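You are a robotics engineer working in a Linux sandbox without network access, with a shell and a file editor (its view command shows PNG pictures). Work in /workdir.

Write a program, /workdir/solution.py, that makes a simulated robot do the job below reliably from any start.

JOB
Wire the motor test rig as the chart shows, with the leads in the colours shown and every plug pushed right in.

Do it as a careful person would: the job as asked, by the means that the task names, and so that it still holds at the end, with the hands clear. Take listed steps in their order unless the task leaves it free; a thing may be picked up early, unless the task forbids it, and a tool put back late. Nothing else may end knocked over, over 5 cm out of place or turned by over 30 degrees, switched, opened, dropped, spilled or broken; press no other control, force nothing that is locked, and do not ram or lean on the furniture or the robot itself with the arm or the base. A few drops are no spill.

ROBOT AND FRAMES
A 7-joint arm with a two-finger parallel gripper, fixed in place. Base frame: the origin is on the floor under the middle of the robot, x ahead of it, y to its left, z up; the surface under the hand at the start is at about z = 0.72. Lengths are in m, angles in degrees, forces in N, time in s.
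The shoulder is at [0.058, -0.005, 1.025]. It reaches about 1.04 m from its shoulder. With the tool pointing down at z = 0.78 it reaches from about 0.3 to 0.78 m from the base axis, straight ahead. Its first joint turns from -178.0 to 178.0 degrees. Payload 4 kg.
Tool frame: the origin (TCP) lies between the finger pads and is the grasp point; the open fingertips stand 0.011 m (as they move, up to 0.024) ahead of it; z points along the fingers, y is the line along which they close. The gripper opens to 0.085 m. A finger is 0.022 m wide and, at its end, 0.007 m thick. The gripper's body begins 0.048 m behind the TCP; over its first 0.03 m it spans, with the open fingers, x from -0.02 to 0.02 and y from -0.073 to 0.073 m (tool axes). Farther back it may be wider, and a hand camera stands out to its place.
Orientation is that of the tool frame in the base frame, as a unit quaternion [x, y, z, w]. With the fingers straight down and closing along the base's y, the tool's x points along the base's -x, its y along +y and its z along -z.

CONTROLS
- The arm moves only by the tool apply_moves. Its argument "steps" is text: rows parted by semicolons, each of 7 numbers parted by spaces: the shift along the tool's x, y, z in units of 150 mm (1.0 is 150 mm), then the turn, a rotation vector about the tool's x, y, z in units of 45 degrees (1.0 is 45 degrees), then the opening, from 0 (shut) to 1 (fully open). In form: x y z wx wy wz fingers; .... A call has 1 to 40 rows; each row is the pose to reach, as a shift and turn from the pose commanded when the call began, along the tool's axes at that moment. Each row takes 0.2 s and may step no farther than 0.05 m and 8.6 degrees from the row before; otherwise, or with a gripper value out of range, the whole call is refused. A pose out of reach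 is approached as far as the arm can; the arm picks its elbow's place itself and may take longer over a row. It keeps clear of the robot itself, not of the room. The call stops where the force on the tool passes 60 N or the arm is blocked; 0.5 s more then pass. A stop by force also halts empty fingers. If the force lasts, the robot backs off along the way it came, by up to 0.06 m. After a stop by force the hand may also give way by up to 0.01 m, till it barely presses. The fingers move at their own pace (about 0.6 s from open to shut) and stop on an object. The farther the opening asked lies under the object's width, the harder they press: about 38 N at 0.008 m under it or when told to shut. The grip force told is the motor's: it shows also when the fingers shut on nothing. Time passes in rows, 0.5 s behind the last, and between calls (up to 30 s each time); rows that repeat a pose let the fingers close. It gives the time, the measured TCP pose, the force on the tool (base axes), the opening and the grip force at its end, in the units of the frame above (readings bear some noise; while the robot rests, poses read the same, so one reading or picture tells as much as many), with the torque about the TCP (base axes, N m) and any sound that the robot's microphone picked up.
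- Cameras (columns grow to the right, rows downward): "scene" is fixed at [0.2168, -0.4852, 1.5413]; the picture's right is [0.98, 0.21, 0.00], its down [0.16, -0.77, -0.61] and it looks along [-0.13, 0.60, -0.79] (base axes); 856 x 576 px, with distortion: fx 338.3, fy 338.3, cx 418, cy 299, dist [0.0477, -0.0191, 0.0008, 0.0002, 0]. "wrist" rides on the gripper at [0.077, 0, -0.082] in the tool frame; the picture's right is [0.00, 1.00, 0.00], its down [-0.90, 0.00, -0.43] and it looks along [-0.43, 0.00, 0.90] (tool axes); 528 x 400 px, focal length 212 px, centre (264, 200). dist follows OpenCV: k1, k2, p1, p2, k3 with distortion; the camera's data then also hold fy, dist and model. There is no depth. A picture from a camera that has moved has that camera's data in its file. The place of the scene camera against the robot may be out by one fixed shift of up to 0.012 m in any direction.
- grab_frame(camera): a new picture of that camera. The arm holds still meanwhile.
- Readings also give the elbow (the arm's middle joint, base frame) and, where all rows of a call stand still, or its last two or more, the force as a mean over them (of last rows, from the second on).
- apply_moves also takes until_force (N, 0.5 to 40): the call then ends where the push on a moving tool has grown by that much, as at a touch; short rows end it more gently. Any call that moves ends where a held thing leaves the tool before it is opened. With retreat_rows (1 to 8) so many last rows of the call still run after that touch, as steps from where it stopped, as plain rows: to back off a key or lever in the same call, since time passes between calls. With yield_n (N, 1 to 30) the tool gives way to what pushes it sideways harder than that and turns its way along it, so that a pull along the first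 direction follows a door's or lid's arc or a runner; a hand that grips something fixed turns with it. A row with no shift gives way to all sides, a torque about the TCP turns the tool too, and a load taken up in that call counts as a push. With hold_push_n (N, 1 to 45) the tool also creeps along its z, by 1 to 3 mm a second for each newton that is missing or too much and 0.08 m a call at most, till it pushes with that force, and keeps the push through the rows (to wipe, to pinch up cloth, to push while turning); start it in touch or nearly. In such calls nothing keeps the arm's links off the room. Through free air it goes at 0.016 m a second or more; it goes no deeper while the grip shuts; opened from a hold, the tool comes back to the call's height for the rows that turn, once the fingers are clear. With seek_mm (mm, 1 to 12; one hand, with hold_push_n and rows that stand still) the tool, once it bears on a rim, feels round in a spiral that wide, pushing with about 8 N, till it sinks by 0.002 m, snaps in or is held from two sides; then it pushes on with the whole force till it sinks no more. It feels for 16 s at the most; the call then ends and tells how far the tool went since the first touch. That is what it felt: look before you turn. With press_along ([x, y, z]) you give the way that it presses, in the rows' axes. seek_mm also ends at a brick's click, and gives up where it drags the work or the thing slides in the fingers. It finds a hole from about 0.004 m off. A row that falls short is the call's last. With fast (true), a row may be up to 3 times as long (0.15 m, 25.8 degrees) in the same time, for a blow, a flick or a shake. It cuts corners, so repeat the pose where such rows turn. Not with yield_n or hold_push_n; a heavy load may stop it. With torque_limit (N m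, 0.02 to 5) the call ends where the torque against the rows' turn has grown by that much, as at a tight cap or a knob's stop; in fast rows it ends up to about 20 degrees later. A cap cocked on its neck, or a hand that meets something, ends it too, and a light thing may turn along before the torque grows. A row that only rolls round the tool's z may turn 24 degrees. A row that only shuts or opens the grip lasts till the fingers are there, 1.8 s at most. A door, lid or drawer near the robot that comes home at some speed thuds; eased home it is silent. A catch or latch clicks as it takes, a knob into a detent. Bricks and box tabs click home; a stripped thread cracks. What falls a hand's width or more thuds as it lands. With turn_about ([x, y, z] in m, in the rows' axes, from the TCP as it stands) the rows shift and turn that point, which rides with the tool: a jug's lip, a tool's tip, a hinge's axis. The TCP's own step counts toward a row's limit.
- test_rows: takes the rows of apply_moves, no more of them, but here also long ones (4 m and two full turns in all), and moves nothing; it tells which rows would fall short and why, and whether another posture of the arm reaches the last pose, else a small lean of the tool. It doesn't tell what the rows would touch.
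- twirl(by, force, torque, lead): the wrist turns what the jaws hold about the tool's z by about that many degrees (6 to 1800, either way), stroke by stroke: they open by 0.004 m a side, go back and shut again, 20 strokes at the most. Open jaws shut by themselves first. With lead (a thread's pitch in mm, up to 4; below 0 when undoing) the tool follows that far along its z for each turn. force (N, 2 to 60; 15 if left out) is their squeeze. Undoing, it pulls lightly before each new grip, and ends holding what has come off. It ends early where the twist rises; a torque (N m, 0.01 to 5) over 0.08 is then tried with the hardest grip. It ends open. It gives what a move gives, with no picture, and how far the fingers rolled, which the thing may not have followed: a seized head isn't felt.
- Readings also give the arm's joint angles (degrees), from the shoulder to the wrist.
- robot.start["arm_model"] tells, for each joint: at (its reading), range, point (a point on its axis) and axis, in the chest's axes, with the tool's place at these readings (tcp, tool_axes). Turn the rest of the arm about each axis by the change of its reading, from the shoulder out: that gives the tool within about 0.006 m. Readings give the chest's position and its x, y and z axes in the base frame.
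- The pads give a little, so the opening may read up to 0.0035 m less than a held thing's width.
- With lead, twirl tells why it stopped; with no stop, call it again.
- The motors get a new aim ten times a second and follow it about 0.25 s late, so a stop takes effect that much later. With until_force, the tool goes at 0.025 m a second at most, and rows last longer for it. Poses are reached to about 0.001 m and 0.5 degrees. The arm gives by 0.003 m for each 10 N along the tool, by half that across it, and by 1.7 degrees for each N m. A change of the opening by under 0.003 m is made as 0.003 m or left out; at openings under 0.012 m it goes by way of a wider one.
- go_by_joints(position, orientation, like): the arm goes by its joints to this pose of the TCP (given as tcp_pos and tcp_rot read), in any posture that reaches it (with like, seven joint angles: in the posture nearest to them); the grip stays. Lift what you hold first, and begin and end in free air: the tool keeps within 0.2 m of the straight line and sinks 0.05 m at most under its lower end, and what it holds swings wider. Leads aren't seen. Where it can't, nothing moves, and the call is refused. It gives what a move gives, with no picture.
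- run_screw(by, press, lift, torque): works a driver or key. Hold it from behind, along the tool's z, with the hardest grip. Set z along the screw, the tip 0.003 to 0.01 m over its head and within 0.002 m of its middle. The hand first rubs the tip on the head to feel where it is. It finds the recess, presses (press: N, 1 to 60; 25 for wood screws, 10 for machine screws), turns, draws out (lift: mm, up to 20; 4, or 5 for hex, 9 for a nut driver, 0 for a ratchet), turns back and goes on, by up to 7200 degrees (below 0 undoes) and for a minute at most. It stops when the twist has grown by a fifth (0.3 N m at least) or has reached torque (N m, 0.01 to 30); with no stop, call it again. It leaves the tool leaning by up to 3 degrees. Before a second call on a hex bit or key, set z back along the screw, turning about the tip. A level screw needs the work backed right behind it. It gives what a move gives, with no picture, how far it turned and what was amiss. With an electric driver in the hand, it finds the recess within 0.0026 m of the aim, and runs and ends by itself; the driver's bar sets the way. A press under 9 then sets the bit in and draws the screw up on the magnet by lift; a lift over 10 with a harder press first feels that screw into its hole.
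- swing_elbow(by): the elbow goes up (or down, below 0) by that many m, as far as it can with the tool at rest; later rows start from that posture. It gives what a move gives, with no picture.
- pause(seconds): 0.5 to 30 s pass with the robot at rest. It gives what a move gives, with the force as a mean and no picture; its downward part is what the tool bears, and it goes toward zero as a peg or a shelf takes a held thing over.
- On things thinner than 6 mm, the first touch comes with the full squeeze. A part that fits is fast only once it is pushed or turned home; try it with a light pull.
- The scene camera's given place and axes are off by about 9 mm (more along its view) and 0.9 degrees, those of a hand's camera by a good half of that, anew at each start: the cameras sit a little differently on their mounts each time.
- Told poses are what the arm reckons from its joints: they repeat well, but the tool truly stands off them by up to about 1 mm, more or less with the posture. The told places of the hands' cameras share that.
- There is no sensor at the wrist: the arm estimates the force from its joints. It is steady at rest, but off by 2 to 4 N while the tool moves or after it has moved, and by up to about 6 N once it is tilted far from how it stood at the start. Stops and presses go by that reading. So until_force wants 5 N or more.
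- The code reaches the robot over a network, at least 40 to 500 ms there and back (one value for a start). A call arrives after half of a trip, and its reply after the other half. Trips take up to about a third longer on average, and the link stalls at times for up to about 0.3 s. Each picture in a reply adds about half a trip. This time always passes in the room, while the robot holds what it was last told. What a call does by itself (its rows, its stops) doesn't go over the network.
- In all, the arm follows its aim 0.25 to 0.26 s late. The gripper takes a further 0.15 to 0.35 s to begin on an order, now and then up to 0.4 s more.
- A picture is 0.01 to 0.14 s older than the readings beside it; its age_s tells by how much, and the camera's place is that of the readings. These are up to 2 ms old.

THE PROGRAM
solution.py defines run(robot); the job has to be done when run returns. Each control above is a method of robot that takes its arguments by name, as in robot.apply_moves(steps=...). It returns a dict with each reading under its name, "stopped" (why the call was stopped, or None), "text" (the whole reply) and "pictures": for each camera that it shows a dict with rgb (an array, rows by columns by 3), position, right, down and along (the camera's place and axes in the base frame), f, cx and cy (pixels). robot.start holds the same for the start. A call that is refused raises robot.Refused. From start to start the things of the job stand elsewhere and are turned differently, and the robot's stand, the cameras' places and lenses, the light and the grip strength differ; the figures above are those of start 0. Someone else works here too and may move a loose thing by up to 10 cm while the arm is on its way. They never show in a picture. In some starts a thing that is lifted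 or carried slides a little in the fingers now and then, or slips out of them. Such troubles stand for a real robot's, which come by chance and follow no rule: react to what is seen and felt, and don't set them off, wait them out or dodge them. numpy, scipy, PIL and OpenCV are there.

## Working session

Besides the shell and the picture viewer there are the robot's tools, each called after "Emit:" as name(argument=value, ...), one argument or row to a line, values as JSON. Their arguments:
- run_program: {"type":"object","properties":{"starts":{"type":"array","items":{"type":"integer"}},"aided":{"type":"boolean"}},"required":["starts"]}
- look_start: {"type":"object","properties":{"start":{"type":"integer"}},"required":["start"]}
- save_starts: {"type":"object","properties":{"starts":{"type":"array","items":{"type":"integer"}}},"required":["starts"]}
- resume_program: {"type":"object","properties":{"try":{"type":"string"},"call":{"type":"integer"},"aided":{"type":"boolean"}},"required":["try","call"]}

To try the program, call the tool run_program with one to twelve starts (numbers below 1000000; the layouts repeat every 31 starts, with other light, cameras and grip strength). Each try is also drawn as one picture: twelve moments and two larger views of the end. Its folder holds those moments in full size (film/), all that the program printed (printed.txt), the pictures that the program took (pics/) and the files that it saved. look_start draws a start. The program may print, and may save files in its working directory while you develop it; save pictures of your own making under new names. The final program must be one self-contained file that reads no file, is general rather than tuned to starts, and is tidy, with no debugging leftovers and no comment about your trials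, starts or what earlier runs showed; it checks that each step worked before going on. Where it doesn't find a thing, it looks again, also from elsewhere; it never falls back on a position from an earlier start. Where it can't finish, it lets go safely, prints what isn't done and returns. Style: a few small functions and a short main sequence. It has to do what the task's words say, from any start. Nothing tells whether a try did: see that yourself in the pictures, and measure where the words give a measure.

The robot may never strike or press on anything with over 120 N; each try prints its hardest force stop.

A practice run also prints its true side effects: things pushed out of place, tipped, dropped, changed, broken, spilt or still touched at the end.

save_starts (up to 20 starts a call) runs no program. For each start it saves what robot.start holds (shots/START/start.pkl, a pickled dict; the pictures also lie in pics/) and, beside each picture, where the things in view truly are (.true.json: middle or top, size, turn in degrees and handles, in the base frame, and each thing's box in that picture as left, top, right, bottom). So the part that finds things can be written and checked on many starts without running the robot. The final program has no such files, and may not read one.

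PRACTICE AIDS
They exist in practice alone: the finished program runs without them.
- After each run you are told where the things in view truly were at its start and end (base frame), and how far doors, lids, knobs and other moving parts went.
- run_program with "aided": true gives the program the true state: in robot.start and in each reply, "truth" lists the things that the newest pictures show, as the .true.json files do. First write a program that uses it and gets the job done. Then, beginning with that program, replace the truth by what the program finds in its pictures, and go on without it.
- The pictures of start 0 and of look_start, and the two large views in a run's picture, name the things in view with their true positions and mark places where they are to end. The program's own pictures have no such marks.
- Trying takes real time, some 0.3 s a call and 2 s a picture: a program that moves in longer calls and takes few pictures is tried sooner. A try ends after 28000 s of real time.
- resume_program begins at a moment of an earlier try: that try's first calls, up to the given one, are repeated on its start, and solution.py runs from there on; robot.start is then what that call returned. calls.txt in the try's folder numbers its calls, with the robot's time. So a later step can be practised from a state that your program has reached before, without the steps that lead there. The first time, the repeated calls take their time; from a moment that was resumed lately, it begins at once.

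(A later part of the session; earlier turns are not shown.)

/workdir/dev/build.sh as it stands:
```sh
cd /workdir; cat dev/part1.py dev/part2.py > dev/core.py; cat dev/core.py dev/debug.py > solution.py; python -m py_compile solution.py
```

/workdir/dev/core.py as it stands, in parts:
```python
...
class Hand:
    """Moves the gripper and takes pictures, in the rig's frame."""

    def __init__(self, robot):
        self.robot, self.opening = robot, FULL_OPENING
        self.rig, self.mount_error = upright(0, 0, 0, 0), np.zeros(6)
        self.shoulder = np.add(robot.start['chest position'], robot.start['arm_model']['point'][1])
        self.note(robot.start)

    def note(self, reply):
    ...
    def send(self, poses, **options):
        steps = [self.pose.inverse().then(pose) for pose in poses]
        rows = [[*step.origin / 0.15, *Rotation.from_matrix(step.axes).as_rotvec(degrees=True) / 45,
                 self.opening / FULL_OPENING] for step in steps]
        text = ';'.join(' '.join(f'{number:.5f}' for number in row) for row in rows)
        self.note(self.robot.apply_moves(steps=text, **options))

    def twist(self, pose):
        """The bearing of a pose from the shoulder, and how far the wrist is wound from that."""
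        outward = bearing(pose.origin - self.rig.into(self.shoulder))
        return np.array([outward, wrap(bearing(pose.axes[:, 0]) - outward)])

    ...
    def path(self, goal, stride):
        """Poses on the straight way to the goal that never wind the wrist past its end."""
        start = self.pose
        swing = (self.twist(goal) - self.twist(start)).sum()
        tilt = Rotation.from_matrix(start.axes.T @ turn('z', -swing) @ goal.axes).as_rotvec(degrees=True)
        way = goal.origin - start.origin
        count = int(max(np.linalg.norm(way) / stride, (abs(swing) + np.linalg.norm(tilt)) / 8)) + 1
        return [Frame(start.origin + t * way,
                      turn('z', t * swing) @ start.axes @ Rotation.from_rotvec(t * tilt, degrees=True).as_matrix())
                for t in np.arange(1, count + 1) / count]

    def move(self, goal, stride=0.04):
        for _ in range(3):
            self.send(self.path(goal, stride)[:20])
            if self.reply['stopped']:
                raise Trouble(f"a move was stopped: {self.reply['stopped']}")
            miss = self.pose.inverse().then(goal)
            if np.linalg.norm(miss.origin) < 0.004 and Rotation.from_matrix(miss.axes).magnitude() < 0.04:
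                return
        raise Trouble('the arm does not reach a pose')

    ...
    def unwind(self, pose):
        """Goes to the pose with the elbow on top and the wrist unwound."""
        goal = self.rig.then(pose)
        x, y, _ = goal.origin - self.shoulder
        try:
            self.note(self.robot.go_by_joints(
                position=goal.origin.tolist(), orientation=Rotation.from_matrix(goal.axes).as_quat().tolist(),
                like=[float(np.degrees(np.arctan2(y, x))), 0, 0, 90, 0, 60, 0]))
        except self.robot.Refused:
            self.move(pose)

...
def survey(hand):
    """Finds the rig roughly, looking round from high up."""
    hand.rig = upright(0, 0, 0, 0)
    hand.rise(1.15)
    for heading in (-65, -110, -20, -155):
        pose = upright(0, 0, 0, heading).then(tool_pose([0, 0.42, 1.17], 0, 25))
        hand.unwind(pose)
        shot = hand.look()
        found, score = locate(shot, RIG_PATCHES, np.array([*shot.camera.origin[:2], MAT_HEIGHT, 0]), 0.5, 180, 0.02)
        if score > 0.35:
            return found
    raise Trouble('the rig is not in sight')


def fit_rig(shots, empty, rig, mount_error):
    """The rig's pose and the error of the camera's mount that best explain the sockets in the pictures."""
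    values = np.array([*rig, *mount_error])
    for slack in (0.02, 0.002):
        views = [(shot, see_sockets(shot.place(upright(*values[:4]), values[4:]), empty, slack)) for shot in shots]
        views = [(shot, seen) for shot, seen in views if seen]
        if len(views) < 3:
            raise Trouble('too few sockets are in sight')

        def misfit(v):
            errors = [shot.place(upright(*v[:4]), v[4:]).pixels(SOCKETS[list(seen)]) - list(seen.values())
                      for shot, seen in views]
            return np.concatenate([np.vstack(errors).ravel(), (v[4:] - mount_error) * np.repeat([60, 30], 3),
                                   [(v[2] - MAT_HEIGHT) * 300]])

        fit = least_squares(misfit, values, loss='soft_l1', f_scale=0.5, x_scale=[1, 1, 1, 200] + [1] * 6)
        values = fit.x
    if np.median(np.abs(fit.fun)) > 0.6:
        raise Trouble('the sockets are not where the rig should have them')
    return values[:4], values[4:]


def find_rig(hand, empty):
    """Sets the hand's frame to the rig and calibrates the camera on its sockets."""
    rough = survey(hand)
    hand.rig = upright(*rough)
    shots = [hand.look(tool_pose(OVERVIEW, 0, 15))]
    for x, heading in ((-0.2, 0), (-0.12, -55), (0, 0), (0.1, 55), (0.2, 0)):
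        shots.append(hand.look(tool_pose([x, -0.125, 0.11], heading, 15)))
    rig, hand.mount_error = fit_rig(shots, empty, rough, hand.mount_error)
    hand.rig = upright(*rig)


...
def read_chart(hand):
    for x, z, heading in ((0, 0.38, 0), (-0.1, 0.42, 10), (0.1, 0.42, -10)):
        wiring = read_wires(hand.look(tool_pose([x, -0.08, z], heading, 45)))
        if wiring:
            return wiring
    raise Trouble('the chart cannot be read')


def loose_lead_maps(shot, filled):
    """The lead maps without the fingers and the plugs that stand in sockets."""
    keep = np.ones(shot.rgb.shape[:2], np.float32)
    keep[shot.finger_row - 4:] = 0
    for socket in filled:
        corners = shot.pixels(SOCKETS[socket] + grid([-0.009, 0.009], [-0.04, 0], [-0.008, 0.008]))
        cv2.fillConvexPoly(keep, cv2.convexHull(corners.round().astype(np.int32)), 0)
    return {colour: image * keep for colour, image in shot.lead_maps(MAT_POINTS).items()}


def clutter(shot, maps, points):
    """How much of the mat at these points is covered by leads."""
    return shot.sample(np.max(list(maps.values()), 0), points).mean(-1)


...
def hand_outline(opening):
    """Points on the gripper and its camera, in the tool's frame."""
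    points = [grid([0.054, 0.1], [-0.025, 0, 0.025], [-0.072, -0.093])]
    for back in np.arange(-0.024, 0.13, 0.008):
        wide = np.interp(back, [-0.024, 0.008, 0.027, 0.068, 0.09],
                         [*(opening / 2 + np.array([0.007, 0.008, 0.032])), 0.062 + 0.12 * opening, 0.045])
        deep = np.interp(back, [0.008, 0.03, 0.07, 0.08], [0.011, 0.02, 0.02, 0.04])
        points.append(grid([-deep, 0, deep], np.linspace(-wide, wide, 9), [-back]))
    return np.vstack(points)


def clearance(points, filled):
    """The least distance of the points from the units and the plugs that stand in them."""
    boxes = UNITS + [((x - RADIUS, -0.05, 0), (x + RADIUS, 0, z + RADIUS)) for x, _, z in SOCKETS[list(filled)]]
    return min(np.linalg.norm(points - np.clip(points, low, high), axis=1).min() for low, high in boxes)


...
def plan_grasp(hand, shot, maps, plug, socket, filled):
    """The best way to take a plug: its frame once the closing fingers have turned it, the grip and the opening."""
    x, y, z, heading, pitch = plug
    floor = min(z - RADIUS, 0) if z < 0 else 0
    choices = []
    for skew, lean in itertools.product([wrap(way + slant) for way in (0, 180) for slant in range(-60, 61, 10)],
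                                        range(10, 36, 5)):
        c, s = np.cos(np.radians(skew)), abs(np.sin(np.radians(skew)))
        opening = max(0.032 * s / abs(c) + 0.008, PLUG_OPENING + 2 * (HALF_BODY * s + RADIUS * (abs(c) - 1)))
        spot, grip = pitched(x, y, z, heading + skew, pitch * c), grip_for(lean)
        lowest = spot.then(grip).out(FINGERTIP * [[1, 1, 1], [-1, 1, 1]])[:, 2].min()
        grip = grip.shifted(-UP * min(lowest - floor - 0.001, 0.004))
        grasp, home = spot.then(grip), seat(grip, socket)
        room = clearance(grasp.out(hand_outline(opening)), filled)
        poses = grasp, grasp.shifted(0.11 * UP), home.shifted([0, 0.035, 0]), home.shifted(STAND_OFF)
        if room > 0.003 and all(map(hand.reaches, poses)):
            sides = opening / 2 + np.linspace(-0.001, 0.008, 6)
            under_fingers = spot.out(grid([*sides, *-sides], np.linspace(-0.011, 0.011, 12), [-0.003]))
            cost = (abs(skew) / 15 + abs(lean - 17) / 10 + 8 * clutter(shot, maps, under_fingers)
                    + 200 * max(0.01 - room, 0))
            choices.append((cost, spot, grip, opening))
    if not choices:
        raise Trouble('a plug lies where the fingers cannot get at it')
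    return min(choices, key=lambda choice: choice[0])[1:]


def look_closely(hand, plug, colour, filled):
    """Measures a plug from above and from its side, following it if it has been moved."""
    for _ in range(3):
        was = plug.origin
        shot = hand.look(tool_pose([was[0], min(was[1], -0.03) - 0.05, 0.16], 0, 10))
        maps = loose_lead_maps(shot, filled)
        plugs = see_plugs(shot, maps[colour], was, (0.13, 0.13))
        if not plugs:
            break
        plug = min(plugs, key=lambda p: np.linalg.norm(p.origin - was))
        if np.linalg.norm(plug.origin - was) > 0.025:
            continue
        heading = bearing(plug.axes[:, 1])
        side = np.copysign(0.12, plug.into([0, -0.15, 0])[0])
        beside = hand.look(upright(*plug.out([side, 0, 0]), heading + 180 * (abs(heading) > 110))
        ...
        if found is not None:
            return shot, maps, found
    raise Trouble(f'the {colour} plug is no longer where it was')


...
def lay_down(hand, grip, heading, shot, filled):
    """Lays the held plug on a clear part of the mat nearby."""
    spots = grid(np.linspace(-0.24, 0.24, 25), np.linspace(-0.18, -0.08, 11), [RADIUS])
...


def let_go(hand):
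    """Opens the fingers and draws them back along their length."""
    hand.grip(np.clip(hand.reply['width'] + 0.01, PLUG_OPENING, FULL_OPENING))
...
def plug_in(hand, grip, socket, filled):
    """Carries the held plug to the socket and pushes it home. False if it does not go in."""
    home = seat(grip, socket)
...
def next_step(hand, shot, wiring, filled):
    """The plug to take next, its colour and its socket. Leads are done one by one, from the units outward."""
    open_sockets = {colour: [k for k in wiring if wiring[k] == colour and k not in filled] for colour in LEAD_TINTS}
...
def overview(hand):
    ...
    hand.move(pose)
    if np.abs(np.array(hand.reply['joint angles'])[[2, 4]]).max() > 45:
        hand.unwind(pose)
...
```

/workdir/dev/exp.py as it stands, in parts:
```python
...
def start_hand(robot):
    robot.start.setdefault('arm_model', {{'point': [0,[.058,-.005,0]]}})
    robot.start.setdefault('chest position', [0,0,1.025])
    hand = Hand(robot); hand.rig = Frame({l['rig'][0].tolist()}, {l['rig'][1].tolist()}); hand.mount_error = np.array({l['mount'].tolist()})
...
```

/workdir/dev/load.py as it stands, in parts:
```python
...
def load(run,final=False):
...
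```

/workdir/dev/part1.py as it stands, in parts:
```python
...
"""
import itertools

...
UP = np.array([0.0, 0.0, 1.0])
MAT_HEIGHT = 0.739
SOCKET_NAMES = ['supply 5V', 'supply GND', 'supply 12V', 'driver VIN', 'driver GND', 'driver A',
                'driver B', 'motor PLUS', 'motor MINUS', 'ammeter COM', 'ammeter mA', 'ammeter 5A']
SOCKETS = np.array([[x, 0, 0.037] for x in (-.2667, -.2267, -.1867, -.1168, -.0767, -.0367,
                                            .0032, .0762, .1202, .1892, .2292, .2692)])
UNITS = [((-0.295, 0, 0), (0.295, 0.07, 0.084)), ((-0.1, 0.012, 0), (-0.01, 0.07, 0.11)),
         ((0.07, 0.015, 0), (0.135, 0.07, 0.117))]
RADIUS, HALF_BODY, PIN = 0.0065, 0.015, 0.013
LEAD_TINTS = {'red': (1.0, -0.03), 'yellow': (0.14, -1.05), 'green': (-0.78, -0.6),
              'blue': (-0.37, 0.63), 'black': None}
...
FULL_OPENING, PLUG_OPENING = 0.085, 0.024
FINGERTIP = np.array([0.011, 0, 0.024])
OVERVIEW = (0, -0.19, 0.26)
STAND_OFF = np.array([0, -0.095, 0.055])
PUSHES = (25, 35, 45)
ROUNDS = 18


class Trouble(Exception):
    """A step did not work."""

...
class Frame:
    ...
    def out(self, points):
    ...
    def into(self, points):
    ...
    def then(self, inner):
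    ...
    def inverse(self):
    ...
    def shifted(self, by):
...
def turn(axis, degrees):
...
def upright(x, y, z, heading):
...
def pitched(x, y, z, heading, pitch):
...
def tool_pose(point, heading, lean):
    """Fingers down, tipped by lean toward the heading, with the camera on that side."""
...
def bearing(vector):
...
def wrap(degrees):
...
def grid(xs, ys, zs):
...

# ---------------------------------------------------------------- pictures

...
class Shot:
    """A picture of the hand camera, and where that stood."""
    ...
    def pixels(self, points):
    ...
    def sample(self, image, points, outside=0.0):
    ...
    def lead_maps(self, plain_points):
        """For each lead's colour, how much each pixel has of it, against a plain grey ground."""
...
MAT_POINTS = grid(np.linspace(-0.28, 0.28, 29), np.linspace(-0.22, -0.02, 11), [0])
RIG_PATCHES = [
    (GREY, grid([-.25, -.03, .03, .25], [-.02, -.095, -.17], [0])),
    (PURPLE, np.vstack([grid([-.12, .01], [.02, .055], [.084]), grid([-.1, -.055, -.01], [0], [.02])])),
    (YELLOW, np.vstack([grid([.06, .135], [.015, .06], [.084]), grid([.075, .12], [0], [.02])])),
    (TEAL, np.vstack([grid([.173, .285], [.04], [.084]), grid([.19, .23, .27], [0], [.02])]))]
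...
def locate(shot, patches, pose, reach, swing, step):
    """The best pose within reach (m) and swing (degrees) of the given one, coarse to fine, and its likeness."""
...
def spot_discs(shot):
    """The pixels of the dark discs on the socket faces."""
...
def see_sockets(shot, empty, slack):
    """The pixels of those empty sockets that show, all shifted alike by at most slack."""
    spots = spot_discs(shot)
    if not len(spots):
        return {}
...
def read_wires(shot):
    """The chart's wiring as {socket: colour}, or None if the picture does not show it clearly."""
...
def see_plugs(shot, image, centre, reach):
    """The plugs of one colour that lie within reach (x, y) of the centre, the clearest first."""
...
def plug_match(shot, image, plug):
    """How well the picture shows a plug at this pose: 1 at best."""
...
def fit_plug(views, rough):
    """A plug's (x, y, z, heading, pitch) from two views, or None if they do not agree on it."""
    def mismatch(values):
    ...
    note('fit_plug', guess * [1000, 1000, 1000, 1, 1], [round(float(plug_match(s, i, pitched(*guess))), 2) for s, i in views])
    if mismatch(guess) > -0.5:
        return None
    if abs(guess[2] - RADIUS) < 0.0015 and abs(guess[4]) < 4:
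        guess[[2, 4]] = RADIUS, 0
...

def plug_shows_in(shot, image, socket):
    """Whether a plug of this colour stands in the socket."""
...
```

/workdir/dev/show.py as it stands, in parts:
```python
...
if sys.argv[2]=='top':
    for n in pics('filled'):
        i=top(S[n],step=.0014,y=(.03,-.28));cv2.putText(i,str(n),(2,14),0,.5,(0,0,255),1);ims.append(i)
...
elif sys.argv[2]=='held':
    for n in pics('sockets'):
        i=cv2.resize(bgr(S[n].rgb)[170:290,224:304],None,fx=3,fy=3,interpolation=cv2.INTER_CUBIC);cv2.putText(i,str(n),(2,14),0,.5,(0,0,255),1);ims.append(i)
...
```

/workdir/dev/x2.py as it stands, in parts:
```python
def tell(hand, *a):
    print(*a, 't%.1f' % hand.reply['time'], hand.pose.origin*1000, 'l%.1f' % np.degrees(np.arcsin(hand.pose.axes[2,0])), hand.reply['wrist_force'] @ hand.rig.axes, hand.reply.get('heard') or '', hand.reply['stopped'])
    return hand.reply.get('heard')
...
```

View /workdir/v/b.png

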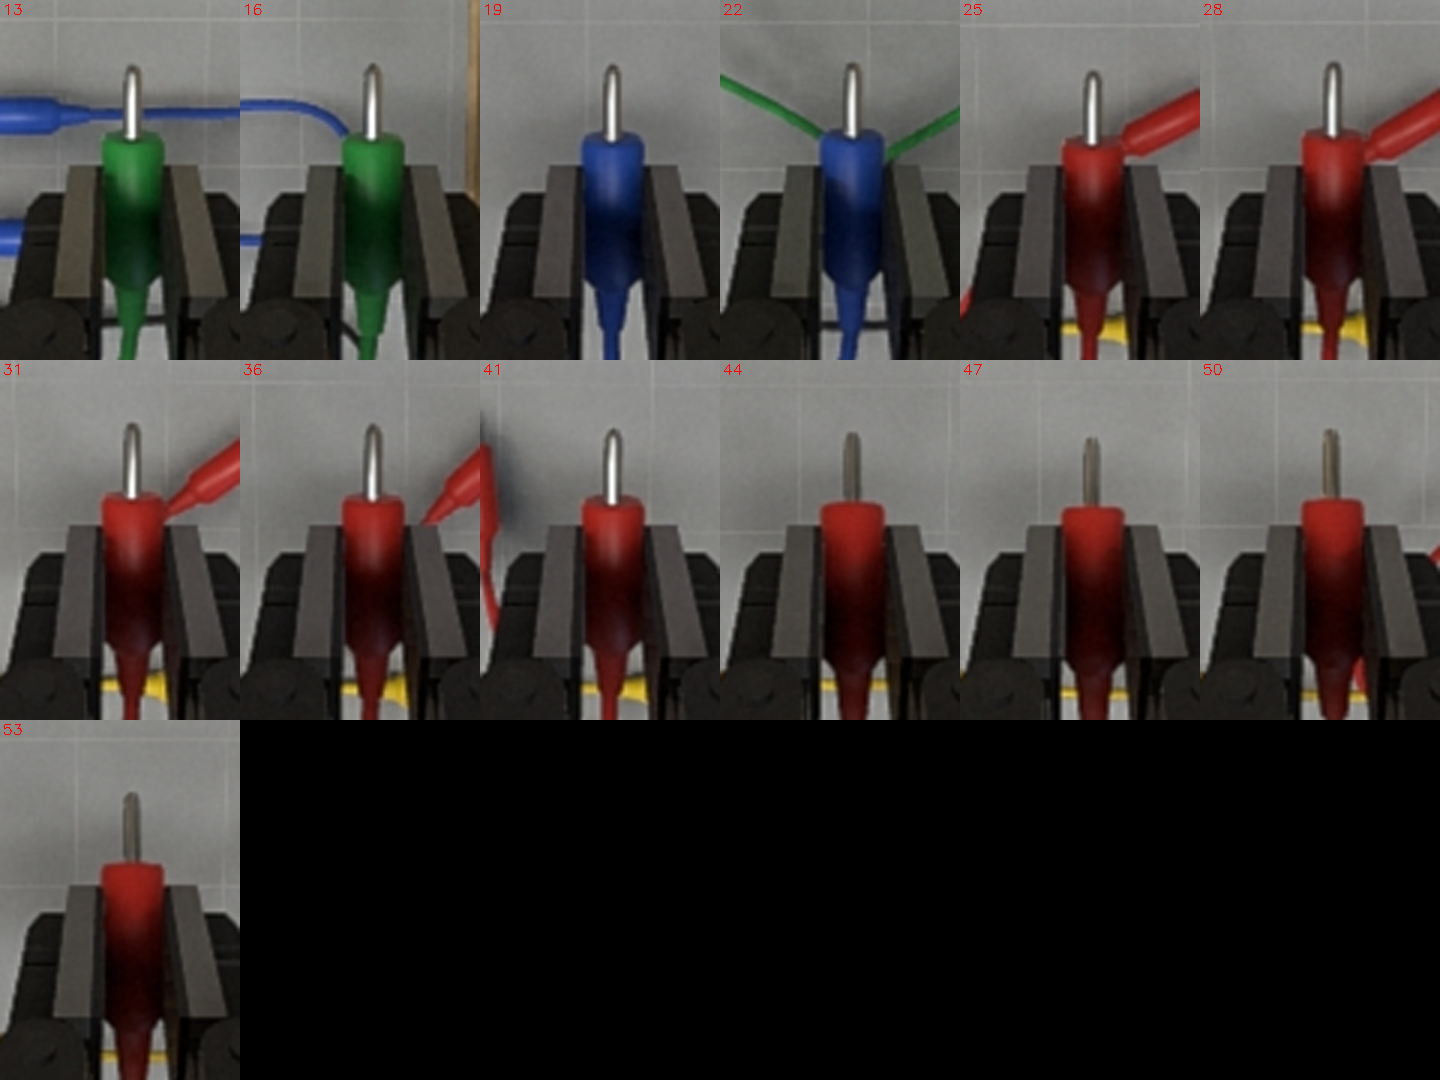

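```bash
cd /workdir; cp dev/part1.py dev/part1_old.py; cp dev/part2.py dev/part2_old.py
python - <<'EOF'
import re
p=open('/workdir/dev/part1.py').read()
p=p.replace("""FINGERTIP = np.array([0.011, 0, 0.024])
OVERVIEW = (0, -0.19, 0.26)
STAND_OFF = np.array([0, -0.095, 0.055])
PUSHES = (25, 35, 45)
ROUNDS = 18
""","""FINGERTIP = np.array([0.011, 0, 0.024])
FINGER_THICKNESS = 0.007
CAMERA = np.array([0.077, 0, -0.082])
OVERVIEW = (0, -0.19, 0.26)
STAND_OFF = np.array([0, -0.095, 0.055])
PUSHES = (13, 13, 16, 20, 24)
ARM_STIFFNESS = 2100
ROUNDS = 24
""")
p=p.replace("""RADIUS, HALF_BODY""","""ALL_SOCKETS = set(range(len(SOCKETS)))
RADIUS, HALF_BODY""",1)
p=p.replace('''    """The pixels of those empty sockets that show, all shifted alike by at most slack."""
    spots = spot_discs(shot)
''','''    """The pixels of those empty sockets that show, all shifted alike by at most slack."""
    spots, empty = spot_discs(shot), sorted(empty)
''')
p=re.sub(r"    note\('fit_plug'.*\n","",p)
p=p.replace("""    if mismatch(guess) > -0.5:
        return None
    if abs(guess[2] - RADIUS) < 0.0015 and abs(guess[4]) < 4:""","""    if min(plug_match(shot, image, pitched(*guess)) for shot, image in views) < 0.4:
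        return None
    if abs(guess[2] - RADIUS) < 0.002 and abs(guess[4] - 1.5) < 5:""")
i=p.index('def plug_shows_in')
p=p[:i]+'''def colour_on(shot, image, plug, start, end):
    """How much of the colour shows on a stretch of a plug's body."""
    return shot.sample(image, plug.out(grid([-0.002, 0, 0.002], np.linspace(start, end, 10), [0]))).mean()


def seated(socket, gap=0.0):
    return upright(*(SOCKETS[socket] - [0, HALF_BODY + gap, 0]), 0)


def gap_at(shot, image, socket):
    """How far the plug in a socket stands out from home, by the rear end of its body."""
    gaps = np.arange(-0.004, 0.012, 0.0005)
    inner, outer = (grid([-0.0045, 0.0045], -HALF_BODY + way * np.linspace(0, 0.005, 6), [0]) for way in (1, -1))
    edges = [shot.sample(image, plug.out(inner)).mean() - shot.sample(image, plug.out(outer)).mean()
             for plug in (seated(socket, gap) for gap in gaps)]
    return gaps[np.argmax(edges)]
'''
open('/workdir/dev/part1.py','w').write(p)
EOF
cat > dev/part2.py <<'EOF'


# ---------------------------------------------------------------- the hand

class Hand:
    """Moves the gripper and takes pictures, in the rig's frame."""

    def __init__(self, robot):
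        self.robot, self.opening = robot, FULL_OPENING
        self.rig, self.mount_error = upright(0, 0, 0, 0), np.zeros(6)
        self.shoulder = np.add(robot.start['chest position'], robot.start['arm_model']['point'][1])
        self.read(robot.start)

    def read(self, reply):
        self.reply = reply
        self.told = Frame(reply['tcp_pos'], Rotation.from_quat(reply['tcp_rot']).as_matrix())

    @property
    def pose(self):
        return self.rig.inverse().then(self.told)

    def heard(self, sound):
        return sound in str(self.reply.get('heard'))

    def send(self, poses, **options):
        steps = [self.pose.inverse().then(pose) for pose in poses]
        rows = [[*step.origin / 0.15, *Rotation.from_matrix(step.axes).as_rotvec(degrees=True) / 45,
                 self.opening / FULL_OPENING] for step in steps]
        text = ';'.join(' '.join(f'{number:.5f}' for number in row) for row in rows)
        self.read(self.robot.apply_moves(steps=text, **options))

    def winding(self, pose):
        """The bearing of a pose from the shoulder, and how far the wrist is wound from that."""
        outward = bearing(pose.origin - self.rig.into(self.shoulder))
        return np.array([outward, wrap(bearing(pose.axes[:, 0]) - outward)])

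    def strain(self, pose):
        """0 with the arm half stretched, 1 at its nearest or farthest."""
        return abs(np.linalg.norm(self.rig.out(pose.out([0, 0, -0.31])) - self.shoulder) - 0.495) / 0.235

    def reaches(self, pose):
        return self.strain(pose) < 1 and abs(self.winding(pose)[1]) < 150

    def path(self, goal, stride):
        """Poses on the straight way to the goal that never wind the wrist past its end."""
        start = self.pose
        swing = (self.winding(goal) - self.winding(start)).sum()
        tilt = Rotation.from_matrix(start.axes.T @ turn('z', -swing) @ goal.axes).as_rotvec(degrees=True)
        way = goal.origin - start.origin
        count = int(max(np.linalg.norm(way) / stride, (abs(swing) + np.linalg.norm(tilt)) / 8)) + 1
        return [Frame(start.origin + t * way,
                      turn('z', t * swing) @ start.axes @ Rotation.from_rotvec(t * tilt, degrees=True).as_matrix())
                for t in np.arange(1, count + 1) / count]

    def move(self, goal, stride=0.04):
        for _ in range(3):
            self.send(self.path(goal, stride)[:20])
            if self.reply['stopped']:
                raise Trouble(f"a move was stopped: {self.reply['stopped']}")
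            miss = self.pose.inverse().then(goal)
            if np.linalg.norm(miss.origin) < 0.004 and Rotation.from_matrix(miss.axes).magnitude() < 0.04:
                return
        raise Trouble('the arm does not reach a pose')

    def rise(self, height):
        if self.pose.origin[2] < height - 0.005:
            self.move(self.pose.shifted(UP * (height - self.pose.origin[2])))

    def grip(self, opening):
        self.opening = opening
        self.send([self.pose])

    def holds_plug(self):
        return self.opening == 0 and 0.0095 < self.reply['width'] < 0.0145

    def unwind(self, pose):
        """Goes to the pose with the elbow on top and the wrist unwound."""
        goal = self.rig.then(pose)
        x, y, _ = goal.origin - self.shoulder
        try:
            self.read(self.robot.go_by_joints(
                position=goal.origin.tolist(), orientation=Rotation.from_matrix(goal.axes).as_quat().tolist(),
                like=[float(np.degrees(np.arctan2(y, x))), 0, 0, 90, 0, 60, 0]))
        except self.robot.Refused:
            self.move(pose)

    def look(self, pose=None):
        if pose:
            self.move(pose)
        self.read(self.robot.pause(seconds=0.5))
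        shot = Shot(self.robot.grab_frame(camera='wrist')['pictures']['wrist'])
        shot.place(self.rig, self.mount_error)
        shot.finger_row = int(shot.pixels(self.pose.out(FINGERTIP))[1])
        return shot


# ---------------------------------------------------------------- finding things

def survey(hand):
    """Finds the rig roughly, looking round from high up."""
    hand.rig = upright(0, 0, 0, 0)
    hand.rise(1.15)
    for heading in (-65, -110, -20, -155):
        pose = upright(0, 0, 0, heading).then(tool_pose([0, 0.42, 1.17], 0, 25))
        hand.unwind(pose)
        shot = hand.look()
        found, score = locate(shot, RIG_PATCHES, np.array([*shot.camera.origin[:2], MAT_HEIGHT, 0]), 0.5, 180, 0.02)
        if score > 0.35:
            return found
    raise Trouble('the rig is not in sight')


def fit_rig(shots, empty, rig, mount_error):
    """The rig's pose and the error of the camera's mount that best explain the sockets in the pictures."""
    values = np.array([*rig, *mount_error])
    for slack in (0.02, 0.002):
        views = [(shot, see_sockets(shot.place(upright(*values[:4]), values[4:]), empty, slack)) for shot in shots]
        views = [(shot, seen) for shot, seen in views if seen]
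        if len(views) < 3:
            raise Trouble('too few sockets are in sight')

        def misfit(v):
            errors = [shot.place(upright(*v[:4]), v[4:]).pixels(SOCKETS[list(seen)]) - list(seen.values())
                      for shot, seen in views]
            return np.concatenate([np.vstack(errors).ravel(), (v[4:] - mount_error) * np.repeat([60, 30], 3),
                                   [(v[2] - MAT_HEIGHT) * 300]])

        fit = least_squares(misfit, values, loss='soft_l1', f_scale=0.5, x_scale=[1, 1, 1, 200] + [1] * 6)
        values = fit.x
    if np.median(np.abs(fit.fun)) > 0.6:
        raise Trouble('the sockets are not where the rig should have them')
    return values[:4], values[4:]


def find_rig(hand, filled):
    """Sets the hand's frame to the rig and calibrates the camera on its sockets."""
    rough = survey(hand)
    hand.rig = upright(*rough)
    shots = [hand.look(tool_pose(OVERVIEW, 0, 15))]
    for x, heading in ((-0.2, 0), (-0.12, -55), (0, 0), (0.1, 55), (0.2, 0)):
        shots.append(hand.look(tool_pose([x, -0.125, 0.11], heading, 15)))
    rig, hand.mount_error = fit_rig(shots, ALL_SOCKETS - filled, rough, hand.mount_error)
    hand.rig = upright(*rig)


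def follow_rig(hand, shot, filled):
    """Corrects the rig's place by the empty sockets in one picture, since pushes may shift it."""
    seen = see_sockets(shot, ALL_SOCKETS - filled, 0.008)

    def misfit(v):
        errors = shot.pixels(upright(v[0], v[1], 0, v[2]).out(SOCKETS[list(seen)])) - list(seen.values())
        return np.append(errors, v * [100, 100, 1])

    if seen:
        x, y, heading = least_squares(misfit, np.zeros(3), loss='soft_l1', f_scale=0.5, x_scale=[1, 1, 200]).x
        hand.rig = hand.rig.then(upright(x, y, 0, heading))


def read_chart(hand):
    for x, z, heading in ((0, 0.38, 0), (-0.1, 0.42, 10), (0.1, 0.42, -10)):
        wiring = read_wires(hand.look(tool_pose([x, -0.08, z], heading, 45)))
        if wiring:
            return wiring
    raise Trouble('the chart cannot be read')


def withdraw(hand):
    """Takes the open hand up over the mat."""
    hand.rise(0.11)
    hand.opening = FULL_OPENING
    pose = tool_pose(OVERVIEW, 0, 15)
    hand.move(pose)
    if np.abs(np.array(hand.reply['joint angles'])[[2, 4]]).max() > 45:
        hand.unwind(pose)


def overview(hand, filled):
    """A picture of the whole mat. Finds the rig again if it has moved, and notes sockets that are empty again."""
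    withdraw(hand)
    shot = hand.look()
    seen = set(see_sockets(shot, ALL_SOCKETS, 0.008))
    moved, _ = locate(shot, RIG_PATCHES, np.zeros(4), 0.12, 18, 0.01)
    if len(seen - filled) < len(ALL_SOCKETS - filled) / 2 or np.hypot(*moved[:2]) > 0.03:
        find_rig(hand, filled)
        withdraw(hand)
        return hand.look()
    filled -= seen
    return shot


def viewpoint(point, offset):
    """A pose with the camera high over a point, off by (x, y), and the point in view."""
    pose = tool_pose([0, 0, 0], 0, 12 - 125 * offset[1])
    return pose.shifted([point[0] + offset[0], point[1] + offset[1], 0.25] - pose.out(CAMERA))


def loose_lead_maps(shot, filled):
    """The lead maps without the fingers and the plugs that stand in sockets."""
    keep = np.ones(shot.rgb.shape[:2], np.float32)
    keep[shot.finger_row - 4:] = 0
    for socket in filled:
        corners = shot.pixels(SOCKETS[socket] + grid([-0.009, 0.009], [-0.04, 0], [-0.008, 0.008]))
        cv2.fillConvexPoly(keep, cv2.convexHull(corners.round().astype(np.int32)), 0)
    return {colour: image * keep for colour, image in shot.lead_maps(MAT_POINTS).items()}


def clutter(shot, maps, points):
    """How much of the mat at these points is covered by leads."""
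    return shot.sample(np.max(list(maps.values()), 0), points).mean(-1)


def find_plugs(hand, shot, colours, filled):
    """The loose plugs of these colours in the overview or, failing that, in views from elsewhere."""
    for place in (None, (-0.17, -0.08), (0.17, -0.08), (-0.17, -0.2), (0.17, -0.2)):
        if place:
            shot = hand.look(viewpoint(place, (0, -0.03)))
        maps = loose_lead_maps(shot, filled)
        plugs = {colour: see_plugs(shot, maps[colour], (0, -0.14), (0.4, 0.14)) for colour in colours}
        if any(plugs.values()):
            return {colour: found for colour, found in plugs.items() if found}
    raise Trouble('no loose plug is in sight')


def look_closely(hand, plug, colour, filled):
    """Measures a plug from above and from its side, following it if it has been moved."""
    for _ in range(3):
        was = plug.origin
        shot = hand.look(viewpoint(was, (0, -0.03)))
        maps = loose_lead_maps(shot, filled)
        plugs = see_plugs(shot, maps[colour], was, (0.13, 0.13))
        if not plugs:
            break
        plug = min(plugs, key=lambda p: np.linalg.norm(p.origin - was))
        if np.linalg.norm(plug.origin - was) > 0.025:
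            continue
        sides = [viewpoint(plug.origin, side * plug.axes[:2, 0] - [0, 0.03]) for side in (0.12, -0.12)]
        beside = hand.look(min(sides, key=lambda pose: hand.strain(pose) + (pose.out(CAMERA)[1] > 0)))
        found = fit_plug([(shot, maps[colour]), (beside, loose_lead_maps(beside, filled)[colour])], plug)
        if found is not None:
            return shot, maps, found
    raise Trouble(f'the {colour} plug is no longer where it was')


# ---------------------------------------------------------------- taking plugs

def hand_outline(opening):
    """Points on the gripper and its camera, in the tool's frame."""
    points = [grid([0.054, 0.1], [-0.025, 0, 0.025], [-0.072, -0.093])]
    for back in np.arange(-0.024, 0.13, 0.008):
        wide = np.interp(back, [-0.024, 0.008, 0.027, 0.068, 0.09],
                         [*(opening / 2 + np.array([0.007, 0.008, 0.032])), 0.062 + 0.12 * opening, 0.045])
        deep = np.interp(back, [0.008, 0.03, 0.07, 0.08], [0.011, 0.02, 0.02, 0.04])
        points.append(grid([-deep, 0, deep], np.linspace(-wide, wide, 9), [-back]))
    return np.vstack(points)


def clearance(points, filled):
    """The least distance of the points from the units and the plugs that stand in them."""
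    boxes = UNITS + [((x - RADIUS, -0.05, 0), (x + RADIUS, 0, z + RADIUS)) for x, _, z in SOCKETS[list(filled)]]
    return min(np.linalg.norm(points - np.clip(points, low, high), axis=1).min() for low, high in boxes)


def grip_for(lean, bite):
    """The tool in the frame of a held plug: the fingertips behind its front and, at their lowest, bite under its axis."""
    c, s = np.cos(np.radians(lean)), np.sin(np.radians(lean))
    half_width, _, length = FINGERTIP
    return tool_pose([0, HALF_BODY - 0.0055 - length * s - half_width * c, length * c + half_width * s - bite], 0, lean)


def grasps(plug):
    """Ways to close the fingers on a plug: awkwardness, its frame once they have turned it, grip and opening."""
    x, y, z, heading, pitch = plug
    floor = z - RADIUS if z < 0 else 0
    corners = FINGERTIP * [1, 0, 1] + grid([0, -2 * FINGERTIP[0]], np.array([-1, 1]) * (RADIUS + FINGER_THICKNESS), [0])
    for back, skew, roll, lean in itertools.product((0, 180), range(-60, 61, 10), range(-25, 26, 5), range(5, 36, 5)):
        if abs(skew) > 20 and (roll or lean > 20):
            continue
        c, s = np.cos(np.radians(skew)), abs(np.sin(np.radians(skew)))
        opening = max(0.032 * s / c + 0.008, PLUG_OPENING + 2 * (HALF_BODY * s + RADIUS * (c - 1)))
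        spot = pitched(x, y, z, heading + back + skew, pitch * np.cos(np.radians(back + skew)))
        spot = spot.then(Frame([0, 0, 0], turn('y', roll)))
        bite = min(spot.then(grip_for(lean, 0)).out(corners)[:, 2].min() - floor - 0.0005, 0.009)
        if bite > max(0.0014, 0.008 * np.sin(np.radians(lean))):
            awkwardness = abs(skew) * (10 + lean) / 300 + abs(roll) / 10 + abs(lean - 17) / 10
            yield awkwardness, spot, grip_for(lean, bite), opening


def serves(hand, plug, spot, grip, socket):
    """Whether a plug that is held so can be put into the socket."""
    home = seated(socket).then(grip)
    return (abs(wrap(bearing(spot.axes[:, 1]) - plug[3])) < 90
            and all(hand.reaches(home.shifted(by)) for by in ([0, 0.02, 0], STAND_OFF)))


def plan_grasp(hand, shot, maps, plug, socket, filled):
    """The best of the grasps that have room and are in reach."""
    choices, covered = [], {'any': np.max(list(maps.values()), 0)}
    for cost, spot, grip, opening in grasps(plug):
        grasp = spot.then(grip)
        room = clearance(grasp.out(hand_outline(opening)), filled)
        if room > 0.003 and hand.reaches(grasp) and hand.reaches(grasp.shifted(0.11 * UP)):
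            sides = opening / 2 + np.linspace(-0.001, 0.008, 6)
            under_fingers = spot.out(grid([*sides, *-sides], np.linspace(-0.011, 0.011, 12), [-0.003]))
            cost += 8 * clutter(shot, covered, under_fingers) + 200 * max(0.01 - room, 0)
            choices.append((cost + 10 * (not serves(hand, plug, spot, grip, socket)), spot, grip, opening))
    if not choices:
        raise Trouble('a plug lies where the fingers cannot get at it')
    return min(choices, key=lambda choice: choice[0])[1:]


def close_on(hand, spot, grip, opening):
    """Comes down round a plug and grips it. Gives the tool in the plug's frame."""
    grasp, hand.opening = spot.then(grip), opening
    hand.move(grasp.shifted(0.11 * UP))
    hand.move(grasp.shifted(0.018 * UP))
    hand.send(hand.path(grasp, 0.005), until_force=12)
    hand.grip(0)
    if hand.reply['width'] < 0.0095:
        raise Trouble('the fingers did not close on a plug')
    return Frame([0, *spot.into(hand.pose.origin)[1:]], grip.axes)


def lay_down(hand, grip, heading, shot, filled):
    """Lays the held plug on a clear part of the mat nearby."""
    spots = grid(np.linspace(-0.24, 0.24, 25), np.linspace(-0.18, -0.08, 11), [RADIUS])
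    around = grid(np.linspace(-0.025, 0.025, 17), np.linspace(-0.025, 0.03, 19), [0])
    cost = 2 * clutter(shot, loose_lead_maps(shot, filled), spots[:, None] + around)
    cost += np.linalg.norm(spots - hand.pose.origin, axis=1)
    poses = [upright(*spot, heading).then(grip) for spot in spots[cost.argsort()]]
    pose = next(filter(hand.reaches, poses), poses[0])
    hand.rise(0.08)
    hand.move(pose.shifted(0.06 * UP))
    hand.move(pose.shifted(0.015 * UP))
    hand.send(hand.path(pose, 0.005), until_force=8)
    let_go(hand)


def let_go(hand):
    """Opens the fingers and draws them back along their length."""
    hand.grip(np.clip(hand.reply['width'] + 0.01, PLUG_OPENING, FULL_OPENING))
    hand.send(hand.path(hand.pose.shifted(-0.05 * hand.pose.axes[:, 2]), 0.04))


# ---------------------------------------------------------------- plugging in

def rocking(hand, plug):
    """Turns to and fro about a plug's axis, on the side where the arm has room: a tight plug slides as it turns."""
    def turned(angle):
        return plug.then(Frame([0, 0, 0], turn('y', angle))).then(plug.inverse()).then(hand.pose)

    swing = min((20, -20), key=lambda angle: hand.strain(turned(angle)))
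    return [turned(swing * step / 3) for step in (1, 2, 3, 2, 1, 0) * 3]


def push_home(hand, grip, socket):
    """Feels for the hole, then pushes the held plug in while turning it. True once it has snapped in."""
    tip = grip.into([0, HALF_BODY + PIN, 0])
    hand.send([hand.pose] * 5, hold_push_n=10, seek_mm=6, turn_about=tip.round(4).tolist(),
              press_along=hand.pose.axes[1].round(4).tolist())
    snapped, home = hand.heard('snap'), False
    for force in PUSHES:
        if home or not hand.holds_plug():
            break
        hand.send(rocking(hand, upright(*hand.pose.out(tip), 0)), hold_push_n=force,
                  press_along=hand.pose.axes[1].round(4).tolist())
        home, snapped = snapped, snapped or hand.heard('snap')
        if not snapped and hand.pose.out(tip)[1] < 0.002:
            break
    push = np.dot(hand.reply['wrist_force'], hand.rig.axes[:, 1])
    hand.send([hand.pose.shifted([0, push / ARM_STIFFNESS, 0])])
    return snapped


def back_out(hand, grip):
    """Draws the held plug straight out of a socket, turning it."""
    poses = rocking(hand, upright(*hand.pose.out(grip.into([0, 0, 0])), 0))
    hand.send([pose.shifted([0, -0.03 * (k + 1) / len(poses), 0]) for k, pose in enumerate(poses)])


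def plug_in(hand, grip, colour, socket, filled):
    """Carries the held plug to the socket and pushes it home. False if it does not go in."""
    home = seated(socket).then(grip)
    hand.rise(0.1)
    shot = hand.look(home.shifted(STAND_OFF))
    held = hand.pose.then(grip.inverse())
    if not hand.holds_plug() or colour_on(shot, shot.lead_maps(MAT_POINTS)[colour], held, 0.006, 0.012) < 0.3:
        return False
    follow_rig(hand, shot, filled)
    ready = home.shifted([0, -PIN - 0.006, 0])
    hand.move(ready.shifted([0, -0.005, 0.03]))
    hand.move(ready, 0.015)
    if push_home(hand, grip, socket):
        let_go(hand)
        return True
    back_out(hand, grip)
    return False


# ---------------------------------------------------------------- the job

def next_step(hand, shot, wiring, filled, misses):
    """The plug to take next, its colour and its socket. Leads are done one by one, from the units outward."""
    open_sockets = {colour: sorted(k for k in wiring if wiring[k] == colour and k not in filled)
                    for colour in LEAD_TINTS}
    found = find_plugs(hand, shot, [colour for colour in open_sockets if open_sockets[colour]], filled)
    colour = min(found, key=lambda c: (misses[c] // 3, len(open_sockets[c]), -max(p.origin[1] for p in found[c])))
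    sockets = open_sockets[colour]
    plugs = sorted(found[colour][:len(sockets)], key=lambda p: -abs(p.origin[1] + 0.12))
    plug = plugs.pop(misses[colour] // 2 % len(plugs))
    is_right_end = any(plug.into(other.origin)[0] < 0 for other in plugs)
    return plug, colour, sockets[is_right_end]


def connect(hand, whole_mat, plug, colour, socket, filled):
    """Puts a loose plug into a socket, or else lays it down handier."""
    shot, maps, plug = look_closely(hand, plug, colour, filled)
    spot, grip, opening = plan_grasp(hand, shot, maps, plug, socket, filled)
    grip = close_on(hand, spot, grip, opening)
    heading = wrap(bearing(spot.axes[:, 1]) - plug[3]) + np.clip(wrap(plug[3]), -90, 90)
    if hand.holds_plug() and serves(hand, plug, spot, grip, socket):
        if plug_in(hand, grip, colour, socket, filled):
            filled.add(socket)
            return
        heading = 0
    if hand.reply['width'] > 0.002:
        lay_down(hand, grip, heading, whole_mat, filled)
    raise Trouble(f'the {colour} plug did not go into {SOCKET_NAMES[socket]} this time')


def inspect(hand, wiring, filled):
    """Looks at every plug from close by and presses home one that stands out. True if all were right in."""
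    views = [hand.look(tool_pose([x, -0.1, 0.13], 0, 18)) for x in (-0.2, -0.07, 0.07, 0.2)]
    for socket, colour in wiring.items():
        nearest = sorted(views, key=lambda shot: abs(shot.camera.origin[0] - SOCKETS[socket, 0]))[:2]
        shown = [(shot, shot.lead_maps(MAT_POINTS)[colour]) for shot in nearest]
        gaps = [gap_at(shot, image, socket) for shot, image in shown
                if colour_on(shot, image, seated(socket), -0.013, 0) > 0.6]
        if not gaps:
            filled.discard(socket)
            return False
        if min(gaps) > 0.003:
            push_home(hand, close_on(hand, seated(socket, min(gaps)), grip_for(20, 0.0055), PLUG_OPENING), socket)
            let_go(hand)
            return False
    return True


def run(robot):
    hand, wiring, filled, misses = Hand(robot), None, set(), Counter()
    done = False
    for _ in range(ROUNDS):
        try:
            if not wiring:
                find_rig(hand, filled)
                wiring = read_chart(hand)
            shot = overview(hand, filled)
            if filled == set(wiring):
                done = inspect(hand, wiring, filled)
                if done:
                    break
            else:
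                plug, colour, socket = next_step(hand, shot, wiring, filled, misses)
                misses[colour] += 1
                connect(hand, shot, plug, colour, socket, filled)
                misses[colour] = 0
        except (Trouble, robot.Refused) as trouble:
            print(trouble)
            if hand.opening < FULL_OPENING:
                let_go(hand)
    withdraw(hand)
    if not done:
        print('Not done:', ', '.join(SOCKET_NAMES[k] for k in wiring if k not in filled) if wiring else 'all leads')
EOF
sed -i 's/^import itertools$/import itertools\nfrom collections import Counter/' dev/part1.py
cat > dev/debug.py <<'EOF'


# DEBUG
import time as _time, pickle as _pickle
np.set_printoptions(precision=1, suppress=True, linewidth=200)
_log = open('log.txt', 'w'); _n = [0, 0]
def note(*a):
    _print(*a, file=_log, flush=True)
_print = print
def print(*a):
    note('SAID', *a); _print(*a)
class _Spy:
    def __init__(s, robot): s._r = robot; s.start = robot.start; s.Refused = robot.Refused
    def __getattr__(s, name):
        f = getattr(s._r, name)
        def call(**k):
            try: r = f(**k)
            except s._r.Refused as e:
                note('  REFUSED', name, e); raise
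            _n[0] += 1
            if name == 'grab_frame':
                _n[1] += 1; note('  #%d pic %d' % (_n[0], _n[1]), r.get('heard') or ''); return r
            h = _H[0]; p = h.rig.inverse().then(Frame(r['tcp_pos'], Rotation.from_quat(r['tcp_rot']).as_matrix()))
            note('  #%d %s t%.1f' % (_n[0], name[:5], r['time']), p.origin * 1000, 'h%.1f l%.1f r%.0f' % (bearing(p.axes[:, 0]), np.degrees(np.arcsin(p.axes[2, 0])), np.degrees(np.arcsin(p.axes[2, 1]))),
                 'F', np.array(r['wrist_force']) @ h.rig.axes, 'w%.1f' % (r['width'] * 1000), 'q', np.round(r['joint angles']).astype(int).tolist(),
                 {a: b for a, b in k.items() if a in ('until_force', 'hold_push_n', 'seek_mm')} or '', r.get('heard') or '', (r['stopped'] or '').replace('; the commanded pose is now the measured one', ''))
            if 'hold_push_n' in k and _G[0] is not None:
                note('pushed', 'seek' if 'seek_mm' in k else k['hold_push_n'], r.get('heard') or '', (p.out(_G[0].into([0, HALF_BODY + PIN, 0])) - SOCKETS[_G[1]]) * 1000)
            return r
        return call
_H = [None]; _G = [None, None]
_init = Hand.__init__
def _spy_init(s, robot):
    _H[0] = s; _init(s, robot)
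Hand.__init__ = _spy_init
def _traced(name, show, before=None):
    if name not in globals(): return
    f = globals()[name]
    def g(*a, **k):
        if before: before(*a)
        r = f(*a, **k)
        s = show(r, *a)
        if s is not None: note(name, s)
        return r
    globals()[name] = g
_pl = lambda p: np.r_[p.origin * 1000, bearing(p.axes[:, 1])]
_deg = lambda v: np.degrees(np.arcsin(v))
_traced('next_step', lambda r, *a: '%s %d' % r[1:])
_traced('plan_grasp', lambda r, *a: ('skew %.0f roll %.0f lean %.0f bite %.1f' % (wrap(bearing(r[0].axes[:, 1]) - a[3][3]), _deg(r[0].axes[2, 0]), _deg(r[1].axes[2, 0]), -1000 * r[1].out(FINGERTIP * [-1, 1, 1])[2])))
_traced('fit_rig', lambda r, *a: (r[0] * [1000, 1000, 1000, 1], r[1] * 1000))
_traced('fit_plug', lambda r, *a: 'None' if r is None else '%s %s' % ((r * [1000, 1000, 1000, 1, 1]).round().astype(int), [round(float(plug_match(s, i, pitched(*r))), 2) for s, i in a[0]]))
_traced('close_on', lambda r, *a: '%s w%.1f' % ((r.origin - a[2].origin) * 1000, a[0].reply['width'] * 1000))
_traced('lay_down', lambda r, *a: 'h%.0f' % a[2])
_traced('colour_on', lambda r, *a: '%.2f' % r)
_traced('gap_at', lambda r, *a: '%d: %.1f' % (a[2], r * 1000))
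_traced('overview', lambda r, *a: sorted(a[1]))
_traced('push_home', lambda r, *a: None, lambda h, g, s, *a: _G.__setitem__(slice(0, 2), [g, s]))
_R = [None]
_traced('follow_rig', lambda r, h, *a: _R[0].into(h.rig.origin)[:2] * 1000, lambda h, *a: _R.__setitem__(0, h.rig))
_shots = []
_look = Hand.look
def _spy_look(s, *a, **k):
    shot = _look(s, *a, **k)
    _shots.append(dict(n=_n[1], call=_n[0], told=(shot.told.origin, shot.told.axes), tool=(s.told.origin, s.told.axes), rig=(s.rig.origin, s.rig.axes), mount=s.mount_error, row=shot.finger_row))
    _pickle.dump(_shots, open('looks.pkl', 'wb'))
    return shot
Hand.look = _spy_look
_run = run
def run(robot):
    _run(_Spy(robot))
EOF
cat > dev/brief.py <<'EOF'
import sys,glob,re
for d in sorted(glob.glob(f'/workdir/runs/{sys.argv[1]}*')):
    print('==',d.split('/')[-1]);out=''
    for l in open(d+'/log.txt'):
        l=re.sub(r'\s+',' ',l.replace('array(','').replace('np.float64','')).replace('[ ','[').strip()
        if l.startswith('#'):
            call=l.split()[0]
            if ' pic ' in l:pic=l.split()[2]
            elif 'go_by' in l:out+=' |J'
            if re.search(r'thud|pop|blocked|passed|grown|short',l):out+=' |'+re.sub(r' q \[[^]]*\]','',l)[:130]
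            continue
        if l.startswith('overview'):
            print(out);out=f'p{pic}{call} n{len(re.findall(r"[0-9]+",l))}'
        elif l.startswith('next_step'):out+=l[9:]
        elif l.startswith('pushed'):
            v=[float(x) for x in l[l.index('[')+1:-1].split()];w=l.split()
            out+=(' |seek[%.0f %.1f %.0f]'%tuple(v) if w[1]=='seek' else ' %s:%.1f'%(w[1],v[1]))+('*' if 'snap' in l else '')
        else:out+=' |'+l.replace('fit_plug ','').replace('plan_grasp ','').replace('close_on ','').replace('follow_rig','rig').replace('colour_on ','c').replace('gap_at ','g').replace('skew ','s').replace('roll ','r').replace('lean ','l').replace('bite ','b')[:90]
    print(out)
EOF
sed -i "s/pics('filled')/pics('overview')/; s/pics('sockets')/pics('follow_rig')/" dev/show.py
sh dev/build.sh; cat > dev/t_plan.py <<'EOF'
import sys;sys.path.insert(0,'/workdir/dev')
from load import *
import time
S=load('011_start9');s=S[10]
class R: start={'chest position':[0,0,1.025],'arm_model':{'point':[0,[.058,-.005,0]]},'tcp_pos':[0,0,0],'tcp_rot':[0,1,0,0]}
h=Hand(R);h.rig=s.rig;maps=loose_lead_maps(s,set())
for plug in ([-.088,-.037,.0065,-90,0],[-.088,-.029,.0065,-90,0],[-.082,-.03,.0065,-69,0],[-.088,-.079,.0065,-90,0],[-.169,-.048,.0065,60,0],[.1,-.03,.0065,120,0],[.1,-.05,.0065,170,0],[.1,-.1,.0065,170,0],[.1,-.02,.0065,90,0],[.1,-.03,.0065,0,0]):
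    t=time.time()
    try:
        sp,g,o=plan_grasp(h,s,maps,np.array(plug),8,set())
        print(plug,'skew %.0f roll %.0f lean %.0f bite %.1f open %.0f'%(wrap(bearing(sp.axes[:,1])-plug[3]),np.degrees(np.arcsin(sp.axes[2,0])),np.degrees(np.arcsin(g.axes[2,0])),-1000*g.out(FINGERTIP*[-1,1,1])[2],o*1000),'%.1fs'%(time.time()-t))
    except Trouble as e:print(plug,e)
S=load('009_start0')
for n in (25,28,41):
    s=S[n];print(n,s.camera.origin)
s=S[23]
for k,c in ((8,'green'),(11,'green'),(6,'blue'),(9,'blue')):
    m=s.lead_maps(MAT_POINTS)[c];print(k,gap_at(s,m,k),colour_on(s,m,seated(k),-.013,0))
for n,k,c in((19,8,'green'),(22,8,'green'),(22,11,'green'),(16,8,'green'),(44,3,'red'),(47,3,'red')):
    s=S[n];m=s.lead_maps(MAT_POINTS)[c];print(n,k,gap_at(s,m,k),colour_on(s,m,seated(k),-.013,0))
EOF
python dev/t_plan.py
```

```text
[-0.088, -0.037, 0.0065, -90, 0] skew 10 roll -15 lean 15 bite 2.5 open 29 0.2s
[-0.088, -0.029, 0.0065, -90, 0] a plug lies where the fingers cannot get at it
[-0.082, -0.03, 0.0065, -69, 0] skew 50 roll 0 lean 15 bite 6.0 open 46 0.2s
[-0.088, -0.079, 0.0065, -90, 0] skew 0 roll 0 lean 15 bite 6.0 open 24 0.3s
[-0.169, -0.048, 0.0065, 60, 0] skew 0 roll 5 lean 20 bite 4.8 open 24 0.3s
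[0.1, -0.03, 0.0065, 120, 0] skew -170 roll -15 lean 15 bite 2.5 open 29 0.2s
[0.1, -0.05, 0.0065, 170, 0] skew -180 roll 0 lean 20 bite 6.0 open 24 0.3s
[0.1, -0.1, 0.0065, 170, 0] skew -50 roll 0 lean 5 bite 6.0 open 46 0.3s
[0.1, -0.02, 0.0065, 90, 0] a plug lies where the fingers cannot get at it
[0.1, -0.03, 0.0065, 0, 0] skew 0 roll 0 lean 20 bite 6.0 open 24 0.3s
25 [-0.1 -0.1  0.2]
28 [-0.1 -0.1  0.2]
41 [-0.1 -0.1  0.2]
8 -0.0005 1.0
11 0.0005000000000000004 1.0
6 0.0 0.98882514
9 0.0 0.99568754
19 8 0.0005000000000000004 0.9857077
22 8 0.0 0.99479234
22 11 -0.0005 0.9967003
16 8 0.0005000000000000004 0.9995313
44 3 0.0005000000000000004 0.9906854
47 3 0.0005000000000000004 0.9942254
```

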